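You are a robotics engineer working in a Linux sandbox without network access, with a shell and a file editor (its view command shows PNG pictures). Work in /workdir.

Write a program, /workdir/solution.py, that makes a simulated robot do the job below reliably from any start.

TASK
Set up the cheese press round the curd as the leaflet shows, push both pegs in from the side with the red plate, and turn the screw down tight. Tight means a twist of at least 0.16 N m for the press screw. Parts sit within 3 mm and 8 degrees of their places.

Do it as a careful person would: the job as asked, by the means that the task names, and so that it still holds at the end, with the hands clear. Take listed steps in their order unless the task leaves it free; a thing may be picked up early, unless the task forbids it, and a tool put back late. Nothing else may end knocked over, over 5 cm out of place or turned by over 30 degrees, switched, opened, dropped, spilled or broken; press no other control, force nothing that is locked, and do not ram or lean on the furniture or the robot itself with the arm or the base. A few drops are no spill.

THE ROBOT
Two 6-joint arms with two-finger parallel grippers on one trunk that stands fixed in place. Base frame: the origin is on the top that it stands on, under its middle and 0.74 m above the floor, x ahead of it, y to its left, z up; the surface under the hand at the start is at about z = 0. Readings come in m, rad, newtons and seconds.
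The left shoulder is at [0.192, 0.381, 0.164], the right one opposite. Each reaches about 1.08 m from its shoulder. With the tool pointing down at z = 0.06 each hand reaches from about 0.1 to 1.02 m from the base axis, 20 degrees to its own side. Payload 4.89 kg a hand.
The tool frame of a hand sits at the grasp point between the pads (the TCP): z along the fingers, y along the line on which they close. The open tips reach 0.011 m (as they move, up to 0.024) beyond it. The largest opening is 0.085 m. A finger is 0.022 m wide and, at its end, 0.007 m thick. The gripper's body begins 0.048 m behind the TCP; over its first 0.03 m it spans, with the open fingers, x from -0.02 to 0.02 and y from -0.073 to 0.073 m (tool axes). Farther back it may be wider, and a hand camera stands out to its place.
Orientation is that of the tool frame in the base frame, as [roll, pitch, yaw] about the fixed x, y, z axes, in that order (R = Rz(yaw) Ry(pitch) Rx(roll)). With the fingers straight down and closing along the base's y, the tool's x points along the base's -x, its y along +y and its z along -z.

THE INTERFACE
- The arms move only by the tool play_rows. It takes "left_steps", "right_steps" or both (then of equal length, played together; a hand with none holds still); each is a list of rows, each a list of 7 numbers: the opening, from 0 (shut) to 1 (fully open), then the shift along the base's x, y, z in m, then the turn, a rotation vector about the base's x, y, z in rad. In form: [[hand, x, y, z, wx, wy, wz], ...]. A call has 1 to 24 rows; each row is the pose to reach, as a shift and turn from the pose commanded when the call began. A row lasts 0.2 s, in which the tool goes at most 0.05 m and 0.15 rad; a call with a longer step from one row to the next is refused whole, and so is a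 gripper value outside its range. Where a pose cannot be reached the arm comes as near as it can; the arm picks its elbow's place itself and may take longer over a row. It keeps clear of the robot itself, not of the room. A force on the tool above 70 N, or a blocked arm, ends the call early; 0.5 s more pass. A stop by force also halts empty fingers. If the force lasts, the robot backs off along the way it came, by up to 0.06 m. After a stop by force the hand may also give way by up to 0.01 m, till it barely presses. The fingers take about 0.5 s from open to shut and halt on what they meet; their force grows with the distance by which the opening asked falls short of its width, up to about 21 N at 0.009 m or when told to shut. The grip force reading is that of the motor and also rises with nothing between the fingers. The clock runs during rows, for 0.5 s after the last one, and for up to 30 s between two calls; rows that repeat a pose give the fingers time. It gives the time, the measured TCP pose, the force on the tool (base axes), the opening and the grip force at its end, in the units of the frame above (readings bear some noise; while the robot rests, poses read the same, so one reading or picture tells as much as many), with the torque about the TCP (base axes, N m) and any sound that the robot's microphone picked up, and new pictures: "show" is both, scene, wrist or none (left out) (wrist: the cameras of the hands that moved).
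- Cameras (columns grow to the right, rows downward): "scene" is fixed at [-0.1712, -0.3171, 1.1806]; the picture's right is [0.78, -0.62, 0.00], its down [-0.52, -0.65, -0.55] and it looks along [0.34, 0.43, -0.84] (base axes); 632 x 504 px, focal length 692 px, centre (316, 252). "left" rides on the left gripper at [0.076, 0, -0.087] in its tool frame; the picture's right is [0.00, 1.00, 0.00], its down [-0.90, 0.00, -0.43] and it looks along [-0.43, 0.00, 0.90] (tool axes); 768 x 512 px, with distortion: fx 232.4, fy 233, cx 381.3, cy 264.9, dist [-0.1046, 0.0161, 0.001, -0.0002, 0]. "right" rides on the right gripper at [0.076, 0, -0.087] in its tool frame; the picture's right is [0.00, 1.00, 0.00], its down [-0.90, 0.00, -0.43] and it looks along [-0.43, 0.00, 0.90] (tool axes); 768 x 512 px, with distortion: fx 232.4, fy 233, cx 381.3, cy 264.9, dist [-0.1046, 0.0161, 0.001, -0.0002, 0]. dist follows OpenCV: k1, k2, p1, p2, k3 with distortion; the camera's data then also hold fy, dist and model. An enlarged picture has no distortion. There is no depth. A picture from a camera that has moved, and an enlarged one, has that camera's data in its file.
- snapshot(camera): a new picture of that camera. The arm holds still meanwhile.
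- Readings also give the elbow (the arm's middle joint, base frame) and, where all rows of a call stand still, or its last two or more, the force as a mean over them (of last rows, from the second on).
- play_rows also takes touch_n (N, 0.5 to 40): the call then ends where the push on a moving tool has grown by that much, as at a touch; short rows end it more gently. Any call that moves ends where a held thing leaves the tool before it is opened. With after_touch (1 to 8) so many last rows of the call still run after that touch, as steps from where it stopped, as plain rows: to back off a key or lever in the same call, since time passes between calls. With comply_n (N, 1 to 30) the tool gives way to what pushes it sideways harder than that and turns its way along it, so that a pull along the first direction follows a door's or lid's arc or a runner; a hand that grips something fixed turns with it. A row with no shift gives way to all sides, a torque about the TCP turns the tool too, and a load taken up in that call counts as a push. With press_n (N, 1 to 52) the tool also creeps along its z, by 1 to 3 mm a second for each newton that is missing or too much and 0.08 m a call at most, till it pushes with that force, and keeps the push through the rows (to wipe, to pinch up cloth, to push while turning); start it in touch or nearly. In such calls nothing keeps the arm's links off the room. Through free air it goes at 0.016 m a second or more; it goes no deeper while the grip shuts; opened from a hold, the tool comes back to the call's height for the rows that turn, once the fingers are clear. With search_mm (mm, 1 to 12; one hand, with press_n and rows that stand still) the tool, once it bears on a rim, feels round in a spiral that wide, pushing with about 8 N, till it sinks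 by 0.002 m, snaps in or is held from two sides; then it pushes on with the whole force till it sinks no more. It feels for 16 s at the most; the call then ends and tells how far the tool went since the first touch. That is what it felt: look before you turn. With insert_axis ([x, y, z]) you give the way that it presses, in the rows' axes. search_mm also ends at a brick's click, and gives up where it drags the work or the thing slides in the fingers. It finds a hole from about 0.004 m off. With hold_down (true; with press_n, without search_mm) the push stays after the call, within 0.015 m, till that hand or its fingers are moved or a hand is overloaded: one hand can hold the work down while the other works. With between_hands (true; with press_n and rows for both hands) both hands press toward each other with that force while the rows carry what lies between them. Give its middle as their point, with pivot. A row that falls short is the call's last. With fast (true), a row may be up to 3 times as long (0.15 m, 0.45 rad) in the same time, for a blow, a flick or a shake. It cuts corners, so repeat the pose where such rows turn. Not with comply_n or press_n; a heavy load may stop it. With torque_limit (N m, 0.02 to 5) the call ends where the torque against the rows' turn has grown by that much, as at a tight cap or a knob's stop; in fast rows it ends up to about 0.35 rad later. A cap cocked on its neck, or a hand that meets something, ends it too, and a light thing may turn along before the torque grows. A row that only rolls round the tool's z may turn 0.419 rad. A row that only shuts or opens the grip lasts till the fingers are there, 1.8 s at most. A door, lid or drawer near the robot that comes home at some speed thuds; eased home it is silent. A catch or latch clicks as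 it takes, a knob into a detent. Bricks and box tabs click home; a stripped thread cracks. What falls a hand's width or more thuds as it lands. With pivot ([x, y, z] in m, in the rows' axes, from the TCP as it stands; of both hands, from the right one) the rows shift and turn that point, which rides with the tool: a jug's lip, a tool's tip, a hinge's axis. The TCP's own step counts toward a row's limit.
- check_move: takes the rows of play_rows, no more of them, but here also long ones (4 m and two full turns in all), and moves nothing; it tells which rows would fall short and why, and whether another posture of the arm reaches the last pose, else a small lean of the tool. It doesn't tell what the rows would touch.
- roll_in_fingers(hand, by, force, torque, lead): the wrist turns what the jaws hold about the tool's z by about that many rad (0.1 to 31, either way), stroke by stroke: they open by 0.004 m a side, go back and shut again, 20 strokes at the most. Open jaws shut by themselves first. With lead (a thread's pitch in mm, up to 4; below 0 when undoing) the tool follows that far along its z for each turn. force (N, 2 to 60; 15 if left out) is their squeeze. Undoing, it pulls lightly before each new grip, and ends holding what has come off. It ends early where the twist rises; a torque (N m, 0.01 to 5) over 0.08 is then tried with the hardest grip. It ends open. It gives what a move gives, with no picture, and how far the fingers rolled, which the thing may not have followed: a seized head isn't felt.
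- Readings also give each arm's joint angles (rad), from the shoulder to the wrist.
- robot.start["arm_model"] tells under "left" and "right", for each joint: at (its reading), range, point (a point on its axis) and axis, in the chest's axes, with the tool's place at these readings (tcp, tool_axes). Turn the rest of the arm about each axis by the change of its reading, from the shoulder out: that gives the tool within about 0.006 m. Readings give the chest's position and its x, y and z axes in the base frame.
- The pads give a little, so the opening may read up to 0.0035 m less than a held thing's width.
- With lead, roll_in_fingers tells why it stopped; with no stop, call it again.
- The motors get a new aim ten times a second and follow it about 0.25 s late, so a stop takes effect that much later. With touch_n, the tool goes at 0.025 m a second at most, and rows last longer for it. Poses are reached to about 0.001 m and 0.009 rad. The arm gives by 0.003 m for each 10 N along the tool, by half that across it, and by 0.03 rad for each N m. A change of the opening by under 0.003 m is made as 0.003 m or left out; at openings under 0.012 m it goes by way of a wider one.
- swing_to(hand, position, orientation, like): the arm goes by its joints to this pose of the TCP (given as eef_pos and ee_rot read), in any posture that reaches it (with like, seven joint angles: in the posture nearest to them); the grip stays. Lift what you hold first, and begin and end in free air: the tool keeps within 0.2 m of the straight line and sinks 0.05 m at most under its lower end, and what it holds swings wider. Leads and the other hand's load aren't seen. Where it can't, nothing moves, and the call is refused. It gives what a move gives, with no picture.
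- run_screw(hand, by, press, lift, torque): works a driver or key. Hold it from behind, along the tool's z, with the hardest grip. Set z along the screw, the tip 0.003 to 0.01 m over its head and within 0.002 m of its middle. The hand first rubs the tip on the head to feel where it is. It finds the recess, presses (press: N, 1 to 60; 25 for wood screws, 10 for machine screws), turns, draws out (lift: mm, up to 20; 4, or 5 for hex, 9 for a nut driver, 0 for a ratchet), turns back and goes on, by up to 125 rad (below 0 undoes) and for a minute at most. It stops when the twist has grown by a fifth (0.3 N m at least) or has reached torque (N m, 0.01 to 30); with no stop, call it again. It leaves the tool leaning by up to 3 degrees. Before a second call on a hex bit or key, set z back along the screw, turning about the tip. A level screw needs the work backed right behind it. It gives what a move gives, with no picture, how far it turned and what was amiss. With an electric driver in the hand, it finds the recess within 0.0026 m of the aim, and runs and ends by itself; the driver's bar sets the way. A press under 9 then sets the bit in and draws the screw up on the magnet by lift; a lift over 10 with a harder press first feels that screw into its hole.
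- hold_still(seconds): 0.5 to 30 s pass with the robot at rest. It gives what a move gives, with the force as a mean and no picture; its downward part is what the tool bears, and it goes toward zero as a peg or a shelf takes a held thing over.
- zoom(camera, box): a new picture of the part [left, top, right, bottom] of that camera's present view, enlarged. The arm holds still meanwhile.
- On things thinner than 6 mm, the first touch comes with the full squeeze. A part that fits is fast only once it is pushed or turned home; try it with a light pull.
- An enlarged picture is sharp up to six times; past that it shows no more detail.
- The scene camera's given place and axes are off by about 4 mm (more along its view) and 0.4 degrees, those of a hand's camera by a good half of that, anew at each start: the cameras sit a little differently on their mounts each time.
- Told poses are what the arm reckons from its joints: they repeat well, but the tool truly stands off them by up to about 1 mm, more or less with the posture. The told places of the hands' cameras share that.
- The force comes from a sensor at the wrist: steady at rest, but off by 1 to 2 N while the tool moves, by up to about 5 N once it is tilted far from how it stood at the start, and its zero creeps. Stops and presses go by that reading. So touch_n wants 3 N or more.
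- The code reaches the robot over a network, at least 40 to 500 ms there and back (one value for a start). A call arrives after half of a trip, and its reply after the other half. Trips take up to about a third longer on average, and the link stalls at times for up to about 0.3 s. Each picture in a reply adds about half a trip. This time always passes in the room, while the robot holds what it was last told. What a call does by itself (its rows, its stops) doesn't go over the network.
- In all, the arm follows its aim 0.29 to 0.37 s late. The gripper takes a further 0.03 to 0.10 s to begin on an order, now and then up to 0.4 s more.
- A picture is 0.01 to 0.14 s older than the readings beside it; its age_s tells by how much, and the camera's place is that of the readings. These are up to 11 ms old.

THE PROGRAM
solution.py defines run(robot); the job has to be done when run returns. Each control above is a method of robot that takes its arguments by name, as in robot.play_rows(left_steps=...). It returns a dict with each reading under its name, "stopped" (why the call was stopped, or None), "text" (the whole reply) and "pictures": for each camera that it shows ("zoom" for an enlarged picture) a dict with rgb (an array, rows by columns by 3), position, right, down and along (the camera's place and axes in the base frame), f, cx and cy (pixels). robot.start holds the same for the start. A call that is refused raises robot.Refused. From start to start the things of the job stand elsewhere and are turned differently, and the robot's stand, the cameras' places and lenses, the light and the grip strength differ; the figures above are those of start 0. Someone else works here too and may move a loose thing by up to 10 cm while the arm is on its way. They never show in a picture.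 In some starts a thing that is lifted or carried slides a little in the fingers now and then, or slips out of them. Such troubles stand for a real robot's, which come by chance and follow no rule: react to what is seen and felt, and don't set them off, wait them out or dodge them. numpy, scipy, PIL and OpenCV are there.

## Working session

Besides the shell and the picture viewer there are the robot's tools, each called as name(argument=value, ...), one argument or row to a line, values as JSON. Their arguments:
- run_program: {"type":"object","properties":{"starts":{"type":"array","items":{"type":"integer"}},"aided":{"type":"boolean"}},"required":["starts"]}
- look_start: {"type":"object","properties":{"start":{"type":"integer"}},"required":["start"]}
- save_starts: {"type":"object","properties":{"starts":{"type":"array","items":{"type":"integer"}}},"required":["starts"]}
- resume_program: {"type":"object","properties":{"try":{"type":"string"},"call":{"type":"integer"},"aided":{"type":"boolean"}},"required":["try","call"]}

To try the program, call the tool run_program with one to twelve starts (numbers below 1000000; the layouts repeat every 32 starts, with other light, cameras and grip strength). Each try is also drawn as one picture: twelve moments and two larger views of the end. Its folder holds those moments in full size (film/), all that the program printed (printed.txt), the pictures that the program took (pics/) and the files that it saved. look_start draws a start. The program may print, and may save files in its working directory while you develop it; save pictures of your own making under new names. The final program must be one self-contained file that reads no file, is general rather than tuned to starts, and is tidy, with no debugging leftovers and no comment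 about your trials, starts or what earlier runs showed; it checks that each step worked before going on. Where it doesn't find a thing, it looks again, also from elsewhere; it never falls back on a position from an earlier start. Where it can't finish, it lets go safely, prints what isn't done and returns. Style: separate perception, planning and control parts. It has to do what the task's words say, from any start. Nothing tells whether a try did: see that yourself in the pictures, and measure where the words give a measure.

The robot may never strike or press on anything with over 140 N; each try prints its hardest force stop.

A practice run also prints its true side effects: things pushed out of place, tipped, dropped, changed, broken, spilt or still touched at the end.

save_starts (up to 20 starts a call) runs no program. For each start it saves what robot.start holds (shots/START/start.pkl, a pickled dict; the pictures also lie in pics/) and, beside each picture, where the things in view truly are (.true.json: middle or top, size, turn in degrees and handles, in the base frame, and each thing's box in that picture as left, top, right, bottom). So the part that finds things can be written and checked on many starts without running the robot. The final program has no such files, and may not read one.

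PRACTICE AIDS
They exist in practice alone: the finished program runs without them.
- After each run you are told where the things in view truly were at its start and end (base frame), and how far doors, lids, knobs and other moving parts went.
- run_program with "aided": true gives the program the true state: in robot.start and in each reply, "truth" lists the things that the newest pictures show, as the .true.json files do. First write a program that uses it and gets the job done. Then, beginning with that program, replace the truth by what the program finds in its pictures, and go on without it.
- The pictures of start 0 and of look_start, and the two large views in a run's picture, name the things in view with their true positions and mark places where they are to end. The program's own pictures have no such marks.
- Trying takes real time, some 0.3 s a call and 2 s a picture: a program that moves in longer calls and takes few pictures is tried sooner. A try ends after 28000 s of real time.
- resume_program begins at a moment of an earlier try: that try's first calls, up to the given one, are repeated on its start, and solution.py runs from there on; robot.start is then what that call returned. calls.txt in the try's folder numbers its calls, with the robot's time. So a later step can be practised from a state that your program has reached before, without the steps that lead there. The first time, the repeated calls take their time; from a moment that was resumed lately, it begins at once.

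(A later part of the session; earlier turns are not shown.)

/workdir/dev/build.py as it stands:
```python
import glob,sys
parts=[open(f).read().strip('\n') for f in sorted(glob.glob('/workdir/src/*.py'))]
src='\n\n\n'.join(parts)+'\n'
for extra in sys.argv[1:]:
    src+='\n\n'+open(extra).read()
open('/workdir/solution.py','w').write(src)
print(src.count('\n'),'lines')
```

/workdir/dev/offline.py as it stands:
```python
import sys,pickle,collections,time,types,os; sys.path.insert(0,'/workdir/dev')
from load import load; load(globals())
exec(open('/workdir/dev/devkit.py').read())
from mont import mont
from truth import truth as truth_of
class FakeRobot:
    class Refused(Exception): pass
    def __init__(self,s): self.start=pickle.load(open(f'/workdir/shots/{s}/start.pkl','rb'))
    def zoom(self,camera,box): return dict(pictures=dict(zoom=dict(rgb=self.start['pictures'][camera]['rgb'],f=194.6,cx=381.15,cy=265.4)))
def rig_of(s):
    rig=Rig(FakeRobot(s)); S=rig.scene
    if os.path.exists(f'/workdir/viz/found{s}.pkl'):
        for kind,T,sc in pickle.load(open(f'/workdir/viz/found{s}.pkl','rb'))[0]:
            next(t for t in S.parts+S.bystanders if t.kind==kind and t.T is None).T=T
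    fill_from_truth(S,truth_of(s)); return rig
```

run_program(
  starts=[360,361,362,363,364,365,366,389],
)

```text
start 360: the program ran to its end; ended at 1220 s after 569 calls; force stops 0; side effects: none; picture: runs/068_start360/film.png
truly, at the start (base frame, m): cheese press base middle [0.345, -0.071, 0.021], turned -88.0 degrees; press post middle [0.328, -0.471, 0.096], turned 142.0 degrees; locking peg middle [0.215, -0.218, 0.006], turned 2.0 degrees; press post middle [0.397, -0.467, 0.096], turned 11.0 degrees; locking peg middle [0.352, -0.393, 0.006], turned -64.0 degrees; whey dish middle [0.256, 0.198, 0.012], turned 44.0 degrees; drainer middle [0.122, -0.066, 0.009], turned 84.0 degrees; round curd middle [0.564, 0.254, 0.018], turned 53.0 degrees; mould hoop middle [0.312, 0.377, 0.026], turned -74.0 degrees; follower middle [0.133, -0.181, 0.017], turned -95.0 degrees; pressure block middle [0.231, -0.295, 0.013], turned 77.0 degrees; cross beam middle [0.236, -0.012, 0.015], turned -90.0 degrees; press screw middle [0.582, -0.382, 0.016], turned 144.0 degrees; leaflet middle [0.599, -0.077, 0.133], turned -89.0 degrees; side wall middle [0.375, -0.675, 0.038], turned -90.0 degrees; roof panel middle [0.275, -0.675, 0.013], turned -4.0 degrees
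truly, at the end (base frame, m): cheese press base middle [0.345, -0.07, 0.021], turned -88.0 degrees; press post middle [0.348, -0.159, 0.107], turned -88.0 degrees; locking peg middle [0.344, -0.159, 0.182], turned -89.0 degrees; press post middle [0.343, 0.018, 0.107], turned 91.0 degrees; locking peg middle [0.34, 0.017, 0.182], turned -89.0 degrees; whey dish middle [0.345, -0.07, 0.048], turned 31.0 degrees; drainer middle [0.345, -0.071, 0.049], turned 56.0 degrees; round curd middle [0.345, -0.07, 0.063], turned 10.0 degrees; mould hoop middle [0.345, -0.071, 0.071], turned -135.0 degrees; follower middle [0.344, -0.071, 0.097], turned -108.0 degrees; pressure block middle [0.345, -0.07, 0.115], turned 109.0 degrees; cross beam middle [0.345, -0.07, 0.169], turned -89.0 degrees; press screw middle [0.345, -0.07, 0.173], turned 112.0 degrees; door gable middle [0.475, -0.675, 0.059], turned -90.0 degrees; side wall middle [0.375, -0.675, 0.038], turned -90.0 degrees; yellow lollipop middle [0.355, -0.557, 0.037], turned -90.0 degrees
truly, parts that move: hall door turns from 0 (shut) to 100 (open) degrees: 69 at the start, 69 to 69 on the way, 69 at the end
trouble: the hoop has to be taken another way
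the press is set up, pegged and tight

start 361: the program ran to its end; ended at 1181 s after 579 calls; force stops 0; side effects: none; picture: runs/068_start361/film.png
truly, at the start (base frame, m): cheese press base middle [0.367, 0.013, 0.021], turned 98.0 degrees; press post middle [0.367, -0.33, 0.096], turned 55.0 degrees; locking peg middle [0.272, -0.138, 0.006], turned -7.0 degrees; press post middle [0.158, -0.138, 0.025], turned -44.0 degrees; locking peg middle [0.373, -0.261, 0.006], turned -48.0 degrees; whey dish middle [0.062, 0.141, 0.012], turned 176.0 degrees; drainer middle [0.261, 0.443, 0.009], turned 68.0 degrees; round curd middle [0.291, 0.31, 0.018], turned 54.0 degrees; mould hoop middle [0.419, 0.228, 0.026], turned -81.0 degrees; follower middle [0.279, -0.191, 0.017], turned 159.0 degrees; pressure block middle [0.167, -0.213, 0.013], turned -20.0 degrees; cross beam middle [0.22, 0.029, 0.015], turned -94.0 degrees; press screw middle [0.391, -0.171, 0.016], turned -12.0 degrees; leaflet middle [0.624, 0.076, 0.133], turned -89.0 degrees; gingerbread man middle [0.46, -0.445, 0.045], turned -90.0 degrees; post holder middle [0.451, -0.233, 0.017], turned -83.0 degrees
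truly, at the end (base frame, m): cheese press base middle [0.367, 0.013, 0.021], turned 98.0 degrees; press post middle [0.378, -0.075, 0.107], turned 97.0 degrees; locking peg middle [0.381, -0.074, 0.182], turned 97.0 degrees; press post middle [0.355, 0.1, 0.107], turned -83.0 degrees; locking peg middle [0.359, 0.101, 0.182], turned 98.0 degrees; whey dish middle [0.367, 0.013, 0.048], turned 136.0 degrees; drainer middle [0.367, 0.013, 0.049], turned -15.0 degrees; round curd middle [0.367, 0.013, 0.063], turned 16.0 degrees; mould hoop middle [0.368, 0.014, 0.071], turned -103.0 degrees; follower middle [0.367, 0.013, 0.097], turned -179.0 degrees; pressure block middle [0.367, 0.013, 0.115], turned -27.0 degrees; cross beam middle [0.367, 0.013, 0.169], turned -83.0 degrees; press screw middle [0.367, 0.013, 0.173], turned 92.0 degrees; door gable middle [0.475, -0.575, 0.059], turned -90.0 degrees; side wall middle [0.375, -0.575, 0.038], turned -90.0 degrees; garden board middle [0.38, -0.815, 0.011], turned -90.0 degrees
the press is set up, pegged and tight

start 362: the program ran to its end; ended at 1101 s after 544 calls; force stops 0; side effects: none; picture: runs/068_start362/film.png
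truly, at the start (base frame, m): cheese press base middle [0.382, 0.021, 0.021], turned -59.0 degrees; press post middle [0.193, -0.201, 0.096], turned 113.0 degrees; locking peg middle [0.346, -0.341, 0.006], turned -30.0 degrees; press post middle [0.382, -0.243, 0.096], turned -109.0 degrees; locking peg middle [0.201, -0.293, 0.006], turned -88.0 degrees; whey dish middle [0.172, 0.231, 0.012], turned -171.0 degrees; drainer middle [0.203, 0.355, 0.009], turned -82.0 degrees; round curd middle [0.526, 0.32, 0.018], turned -18.0 degrees; mould hoop middle [0.313, 0.257, 0.026], turned 91.0 degrees; follower middle [0.207, -0.134, 0.017], turned -100.0 degrees; pressure block middle [0.556, -0.225, 0.013], turned 116.0 degrees; cross beam middle [0.099, -0.028, 0.015], turned 78.0 degrees; press screw middle [0.347, -0.173, 0.016], turned 89.0 degrees; leaflet middle [0.619, 0.055, 0.133], turned -90.0 degrees; gingerbread man middle [0.46, -0.445, 0.045], turned -90.0 degrees; door gable middle [0.475, -0.575, 0.059], turned -90.0 degrees
truly, at the end (base frame, m): cheese press base middle [0.382, 0.021, 0.021], turned -59.0 degrees; press post middle [0.427, -0.055, 0.107], turned 121.0 degrees; locking peg middle [0.424, -0.057, 0.182], turned -59.0 degrees; press post middle [0.337, 0.096, 0.107], turned -59.0 degrees; locking peg middle [0.335, 0.094, 0.182], turned -59.0 degrees; whey dish middle [0.382, 0.021, 0.048], turned 159.0 degrees; drainer middle [0.383, 0.021, 0.049], turned -112.0 degrees; round curd middle [0.383, 0.021, 0.063], turned -63.0 degrees; mould hoop middle [0.382, 0.021, 0.071], turned 62.0 degrees; follower middle [0.382, 0.021, 0.097], turned -69.0 degrees; pressure block middle [0.382, 0.021, 0.115], turned 143.0 degrees; cross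 beam middle [0.382, 0.021, 0.169], turned 121.0 degrees; press screw middle [0.382, 0.021, 0.173], turned 130.0 degrees; door gable middle [0.475, -0.575, 0.059], turned -90.0 degrees; side wall middle [0.375, -0.575, 0.038], turned -90.0 degrees; garden board middle [0.38, -0.815, 0.011], turned -90.0 degrees
the press is set up, pegged and tight

start 363: the program ran to its end; ended at 1448 s after 609 calls; force stops 0; side effects: none; picture: runs/068_start363/film.png
truly, at the start (base frame, m): cheese press base middle [0.379, 0.006, 0.021], turned -87.0 degrees; press post middle [0.597, -0.194, 0.096], turned 55.0 degrees; locking peg middle [0.335, -0.168, 0.006], turned 30.0 degrees; press post middle [0.519, -0.251, 0.096], turned -2.0 degrees; locking peg middle [0.172, -0.354, 0.006], turned 22.0 degrees; whey dish middle [0.228, 0.267, 0.012], turned 82.0 degrees; drainer middle [0.209, 0.448, 0.009], turned 161.0 degrees; round curd middle [0.368, 0.247, 0.018], turned 173.0 degrees; mould hoop middle [0.454, 0.202, 0.026], turned -12.0 degrees; follower middle [0.117, -0.114, 0.017], turned -76.0 degrees; pressure block middle [0.347, -0.267, 0.013], turned 120.0 degrees; cross beam middle [0.234, 0.017, 0.015], turned -70.0 degrees; press screw middle [0.245, -0.252, 0.016], turned 168.0 degrees; leaflet middle [0.619, 0.055, 0.133], turned -90.0 degrees; post holder middle [0.445, -0.24, 0.017], turned -90.0 degrees; gingerbread man middle [0.46, -0.445, 0.045], turned -90.0 degrees
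truly, at the end (base frame, m): cheese press base middle [0.379, 0.006, 0.021], turned -87.0 degrees; press post middle [0.374, 0.093, 0.107], turned 93.0 degrees; locking peg middle [0.379, -0.083, 0.182], turned -86.0 degrees; press post middle [0.383, -0.082, 0.107], turned 93.0 degrees; locking peg middle [0.371, 0.093, 0.182], turned -87.0 degrees; whey dish middle [0.378, 0.006, 0.048], turned 55.0 degrees; drainer middle [0.378, 0.006, 0.049], turned 85.0 degrees; round curd middle [0.379, 0.007, 0.063], turned 146.0 degrees; mould hoop middle [0.378, 0.005, 0.071], turned -24.0 degrees; follower middle [0.378, 0.005, 0.097], turned -88.0 degrees; pressure block middle [0.378, 0.005, 0.115], turned 153.0 degrees; cross beam middle [0.379, 0.005, 0.169], turned -87.0 degrees; press screw middle [0.379, 0.005, 0.173], turned 158.0 degrees; door gable middle [0.475, -0.575, 0.059], turned -90.0 degrees; side wall middle [0.375, -0.575, 0.038], turned -90.0 degrees; garden board middle [0.38, -0.815, 0.011], turned -90.0 degrees
trouble: the left arm could not go all the way
trouble: the left arm could not go all the way
trouble: the left arm stopped short of the peg
trouble: the left arm could not go all the way
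trouble: the left arm could not go all the way
trouble: the peg slipped out of the left hand
the press is set up, pegged and tight

start 364: the program ran to its end; ended at 1742 s after 645 calls; force stops 0; side effects: none; picture: runs/068_start364/film.png
truly, at the start (base frame, m): cheese press base middle [0.382, -0.046, 0.021], turned -98.0 degrees; press post middle [0.088, -0.11, 0.096], turned 8.0 degrees; locking peg middle [0.54, -0.316, 0.006], turned 103.0 degrees; press post middle [0.23, -0.175, 0.015], turned 51.0 degrees; locking peg middle [0.24, -0.125, 0.007], turned -179.0 degrees; whey dish middle [0.263, 0.215, 0.012], turned -84.0 degrees; drainer middle [0.28, 0.389, 0.009], turned -116.0 degrees; round curd middle [0.458, 0.225, 0.018], turned -69.0 degrees; mould hoop middle [0.426, 0.131, 0.026], turned -4.0 degrees; follower middle [0.045, -0.297, 0.017], turned -3.0 degrees; pressure block middle [0.235, -0.036, 0.013], turned 119.0 degrees; cross beam middle [0.162, 0.096, 0.015], turned -92.0 degrees; press screw middle [0.165, -0.184, 0.016], turned 5.0 degrees; gingerbread man middle [0.46, -0.495, 0.045], turned -90.0 degrees; leaflet middle [0.619, 0.005, 0.133], turned -90.0 degrees; yellow lollipop middle [0.355, -0.507, 0.037], turned -90.0 degrees
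truly, at the end (base frame, m): cheese press base middle [0.382, -0.046, 0.021], turned -98.0 degrees; press post middle [0.37, -0.133, 0.107], turned 82.0 degrees; locking peg middle [0.367, -0.132, 0.182], turned -98.0 degrees; press post middle [0.395, 0.042, 0.107], turned -98.0 degrees; locking peg middle [0.391, 0.042, 0.182], turned 82.0 degrees; whey dish middle [0.383, -0.046, 0.048], turned -96.0 degrees; drainer middle [0.383, -0.045, 0.049], turned 176.0 degrees; round curd middle [0.383, -0.046, 0.063], turned -107.0 degrees; mould hoop middle [0.383, -0.045, 0.071], turned -12.0 degrees; follower middle [0.383, -0.045, 0.097], turned -42.0 degrees; pressure block middle [0.383, -0.044, 0.115], turned 111.0 degrees; cross beam middle [0.383, -0.045, 0.169], turned -98.0 degrees; press screw middle [0.383, -0.045, 0.173], turned 143.0 degrees; door gable middle [0.475, -0.625, 0.059], turned -90.0 degrees; side wall middle [0.375, -0.625, 0.038], turned -90.0 degrees; wall rack middle [0.425, -0.625, 0.009], turned -90.0 degrees
trouble: the right arm stopped short of the follower
trouble: the left arm could not go all the way
trouble: the right arm stopped short of the follower
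trouble: the right arm stopped short of the follower
trouble: the left arm could not go all the way
trouble: the left arm could not go all the way
trouble: the left arm could not go all the way
trouble: the post slipped out of the left hand
the press is set up, pegged and tight

start 365: the program ran to its end; ended at 1191 s after 568 calls; force stops 0; side effects: none; picture: runs/068_start365/film.png
truly, at the start (base frame, m): cheese press base middle [0.355, 0.115, 0.021], turned -90.0 degrees; press post middle [0.276, -0.112, 0.096], turned 83.0 degrees; locking peg middle [0.164, 0.033, 0.006], turned 36.0 degrees; press post middle [0.184, -0.068, 0.096], turned 81.0 degrees; locking peg middle [0.644, -0.21, 0.006], turned -63.0 degrees; whey dish middle [0.079, 0.264, 0.012], turned 5.0 degrees; drainer middle [0.221, 0.316, 0.009], turned 62.0 degrees; round curd middle [0.582, 0.464, 0.018], turned 128.0 degrees; mould hoop middle [0.386, 0.32, 0.026], turned 0.0 degrees; follower middle [0.18, 0.15, 0.017], turned 163.0 degrees; pressure block middle [0.191, -0.159, 0.013], turned 103.0 degrees; cross beam middle [0.251, 0.068, 0.015], turned -90.0 degrees; press screw middle [0.467, 0.128, 0.016], turned 113.0 degrees; leaflet middle [0.619, 0.155, 0.133], turned -90.0 degrees; post holder middle [0.445, -0.14, 0.017], turned -90.0 degrees; curd saucer middle [0.41, 0.435, 0.004], turned -90.0 degrees
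truly, at the end (base frame, m): cheese press base middle [0.355, 0.114, 0.021], turned -90.0 degrees; press post middle [0.355, 0.026, 0.107], turned 89.0 degrees; locking peg middle [0.353, 0.202, 0.182], turned -90.0 degrees; press post middle [0.356, 0.202, 0.107], turned 89.0 degrees; locking peg middle [0.351, 0.026, 0.182], turned -89.0 degrees; whey dish middle [0.356, 0.115, 0.048], turned 19.0 degrees; drainer middle [0.357, 0.115, 0.049], turned -104.0 degrees; round curd middle [0.356, 0.114, 0.063], turned 84.0 degrees; mould hoop middle [0.357, 0.115, 0.071], turned -31.0 degrees; follower middle [0.357, 0.115, 0.097], turned 178.0 degrees; pressure block middle [0.356, 0.114, 0.115], turned 133.0 degrees; cross beam middle [0.355, 0.114, 0.169], turned -90.0 degrees; press screw middle [0.355, 0.114, 0.173], turned 97.0 degrees; garden board middle [0.38, -0.715, 0.011], turned -90.0 degrees; leaflet middle [0.618, -0.715, 0.133], turned -90.0 degrees; sugar stick middle [0.224, -0.715, 0.015], turned 0.0 degrees
trouble: the beam slipped out of the left hand
the press is set up, pegged and tight

start 366: the program ran to its end; ended at 1196 s after 544 calls; force stops 0; side effects: none; picture: runs/068_start366/film.png
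truly, at the start (base frame, m): cheese press base middle [0.337, 0.225, 0.021], turned -87.0 degrees; press post middle [0.466, 0.157, 0.096], turned 36.0 degrees; locking peg middle [0.34, -0.135, 0.006], turned 83.0 degrees; press post middle [0.365, 0.045, 0.096], turned -63.0 degrees; locking peg middle [0.553, -0.17, 0.006], turned -63.0 degrees; whey dish middle [0.248, 0.421, 0.012], turned -89.0 degrees; drainer middle [0.276, 0.573, 0.009], turned 68.0 degrees; round curd middle [0.55, 0.586, 0.018], turned -52.0 degrees; mould hoop middle [0.448, 0.413, 0.026], turned 99.0 degrees; follower middle [0.268, 0.041, 0.017], turned 97.0 degrees; pressure block middle [0.126, 0.028, 0.013], turned 142.0 degrees; cross beam middle [0.123, 0.174, 0.015], turned 44.0 degrees; press screw middle [0.293, -0.038, 0.016], turned -82.0 degrees; curd saucer middle [0.41, 0.535, 0.004], turned -90.0 degrees; post holder middle [0.445, -0.04, 0.017], turned -90.0 degrees; peg rest middle [0.26, -0.14, 0.007], turned -90.0 degrees
truly, at the end (base frame, m): cheese press base middle [0.337, 0.225, 0.021], turned -87.0 degrees; press post middle [0.341, 0.137, 0.107], turned 93.0 degrees; locking peg middle [0.337, 0.137, 0.182], turned -86.0 degrees; press post middle [0.334, 0.313, 0.107], turned 92.0 degrees; locking peg middle [0.33, 0.313, 0.182], turned -88.0 degrees; whey dish middle [0.337, 0.225, 0.048], turned -146.0 degrees; drainer middle [0.338, 0.225, 0.049], turned -4.0 degrees; round curd middle [0.338, 0.225, 0.063], turned -94.0 degrees; mould hoop middle [0.337, 0.225, 0.071], turned 56.0 degrees; follower middle [0.338, 0.225, 0.097], turned 130.0 degrees; pressure block middle [0.338, 0.225, 0.115], turned -170.0 degrees; cross beam middle [0.337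, 0.225, 0.169], turned 92.0 degrees; press screw middle [0.337, 0.225, 0.173], turned 24.0 degrees; garden board middle [0.38, -0.615, 0.011], turned -90.0 degrees; leaflet middle [0.618, -0.615, 0.133], turned -90.0 degrees; curd saucer middle [0.41, 0.535, 0.004], turned -90.0 degrees
the press is set up, pegged and tight

start 389: the program ran to its end; ended at 2135 s after 741 calls; force stops 0; side effects: none; picture: runs/068_start389/film.png
truly, at the start (base frame, m): cheese press base middle [0.414, -0.1, 0.021], turned -76.0 degrees; press post middle [0.27, -0.286, 0.096], turned -3.0 degrees; locking peg middle [0.349, -0.289, 0.006], turned -54.0 degrees; press post middle [0.295, -0.366, 0.096], turned 148.0 degrees; locking peg middle [0.131, -0.315, 0.01], turned -118.0 degrees; drainer middle [0.116, 0.274, 0.009], turned 72.0 degrees; round curd middle [0.316, 0.297, 0.018], turned -81.0 degrees; mould hoop middle [0.437, 0.11, 0.026], turned -111.0 degrees; follower middle [0.253, -0.193, 0.017], turned 13.0 degrees; pressure block middle [0.567, -0.377, 0.013], turned -171.0 degrees; cross beam middle [0.118, -0.111, 0.015], turned 100.0 degrees; press screw middle [0.568, -0.478, 0.016], turned -171.0 degrees; leaflet middle [0.619, -0.045, 0.133], turned -90.0 degrees; gingerbread man middle [0.46, -0.545, 0.045], turned -90.0 degrees; door gable middle [0.475, -0.675, 0.059], turned -90.0 degrees; yellow lollipop middle [0.355, -0.557, 0.037], turned -90.0 degrees
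truly, at the end (base frame, m): cheese press base middle [0.414, -0.1, 0.021], turned -76.0 degrees; press post middle [0.392, -0.015, 0.107], turned 104.0 degrees; locking peg middle [0.432, -0.186, 0.182], turned -76.0 degrees; press post middle [0.436, -0.185, 0.107], turned -76.0 degrees; locking peg middle [0.389, -0.016, 0.182], turned -76.0 degrees; whey dish middle [0.414, -0.1, 0.048], turned 144.0 degrees; drainer middle [0.414, -0.1, 0.049], turned -19.0 degrees; round curd middle [0.414, -0.1, 0.063], turned -126.0 degrees; mould hoop middle [0.414, -0.099, 0.071], turned -127.0 degrees; follower middle [0.414, -0.1, 0.097], turned 12.0 degrees; pressure block middle [0.415, -0.099, 0.115], turned -127.0 degrees; cross beam middle [0.414, -0.1, 0.169], turned 104.0 degrees; press screw middle [0.414, -0.1, 0.173], turned -160.0 degrees; door gable middle [0.475, -0.675, 0.059], turned -90.0 degrees; side wall middle [0.375, -0.675, 0.038], turned -90.0 degrees; yellow lollipop middle [0.355, -0.557, 0.037], turned -90.0 degrees
truly, parts that move: hall door turns from 0 (shut) to 100 (open) degrees: 69 at the start, 69 to 69 on the way, 69 at the end
trouble: the left arm found no free route
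trouble: the left arm stopped short of the peg
trouble: the left arm could not go all the way
trouble: the left arm could not go all the way
trouble: the peg has to be taken another way
trouble: the right arm could not go all the way
trouble: the left arm could not go all the way
trouble: the left arm could not go all the way
trouble: the left arm could not go all the way
trouble: the left arm could not go all the way
trouble: the left arm could not go all the way
trouble: the peg has to be taken another way
trouble: the right arm could not go all the way
trouble: the left arm could not go all the way
trouble: the left arm stopped short of the peg
trouble: the left arm stopped short of the peg
trouble: the left arm could not go all the way
trouble: the left arm stopped short of the peg
trouble: the left arm stopped short of the peg
trouble: the left arm stopped short of the peg
trouble: the left arm could not go all the way
the press is set up, pegged and tight
```

```bash
cd /workdir
ls -d runs/*start{5,37,69,101,133,165,197,11,43,75,107,139,171,12,44,76,108,140,172} 2>/dev/null | while read d; do [ -f $d/log.txt ] && echo $d $(grep -c TROUBLE $d/log.txt) $(ls $d | grep ck | wc -l); done | tail -20; cat dev/probes.py | head -60
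```

```text
runs/029_start5 20 28
runs/032_start5 18 28
runs/033_start5 0 0
runs/034_start5 20 47
runs/036_start12 2 21
runs/036_start5 7 23
runs/038_start43 1 19
runs/039_start75 1 5
runs/040_start101 6 25
runs/040_start107 4 24
runs/040_start108 2 16
exec(open('/workdir/dev/offline.py').read())
import re
P=pickle.load(open('/workdir/runs/030_start0/probes.pkl','rb')); rig=Rig(FakeRobot(0)); arms={a.name:a for a in rig.arms}
data=[]
for name,qs,text,oq in P:
    m=re.search(r'\(row (\d+): ([^;]*); short by ([\d.]+) m and ([\d.]+)',text)
    if m: n=int(m[1])-1; data.append((name,qs[:n],qs[n],m[2],oq,float(m[3]),float(m[4])))
    else: data.append((name,qs,None,'ok',oq,0,0))
print(Counter((d[0],d[3]) for d in data))
names=['shoulder','upper','elbow','fore','wr1','wr2','wr3']
def seg_pts(c,n=15): return c[0]+np.linspace(0,1,n)[:,None]*(c[1]-c[0])
def table(name,q,oq):
    a=arms[name]; own=a.capsules(q); oth=a.other.capsules(oq); S=rig.scene.stand
    def d(c1,c2): return (c2.depth(c1.start+np.linspace(0,1,21)[:,None]*c1.span).min()-c1.thickness)
    nm=names+['body','links','pads','cam']; sn=['foot','bar','pole','Lcol','Ltop','Rcol','Rtop']
    body={(nm[i],sn[j]):d(own[i],S[j]) for i in range(3,11) for j in range(7)}
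    self_={(nm[i],nm[j]):d(own[i],own[j]) for i in range(4,11) for j in range(0,2)}
    other={(nm[i],nm[j]):d(own[i],oth[j]) for i in range(11) for j in range(11)}
    return body,self_,other
if __name__=='__main__':
  for reason in set(d[3] for d in data):
    if 'joint' in reason or reason=='ok': continue
    print('##',reason); by=collections.defaultdict(list)
    for name,good,bad,why,oq,sm,sr in data:
        if why==reason and len(good):
            t=table(name,good[-1],oq); u=table(name,bad,oq); i={'b':0,'o':2}.get(reason.split()[-2][0] if 'other' in reason else 'b' if 'body' in reason else 's',1)
            g=t[i] if i else {**t[0],**t[1]}; b=u[i] if i else {**u[0],**u[1]}
            k=min(b,key=b.get); by[(name,)+k].append((round(g[k]*1000),round(b[k]*1000)))
    for k,v in sorted(by.items()): v=np.array(v); print(k,len(v),'last good',np.percentile(v[:,0],[0,50,100]),'first bad',np.percentile(v[:,1],[0,50,100]))
```

```bash
cd /workdir && python dev/build.py && cmp solution.py /tmp/final_v5.py && echo same && wc solution.py && ls runs | tail -10
```

```text
3289 lines
same
  3289  20543 165255 solution.py
067_start358
067_start359
068_start360
068_start361
068_start362
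068_start363
068_start364
068_start365
068_start366
068_start389
```

```bash
cd /workdir && ls runs/068_start389 runs/068_start389/film && ls runs/068_start389/*.png runs/*.png 2>/dev/null | tail
```

```text
runs/068_start389:
calls.txt
film
film.png
pics
printed.txt
solution.py

runs/068_start389/film:
00_0s.png
01_44s.png
02_123s.png
03_195s.png
04_291s.png
05_463s.png
06_648s.png
07_1012s.png
08_1246s.png
09_1487s.png
10_1847s.png
11_2135s.png
runs/068_start389/film.png
```

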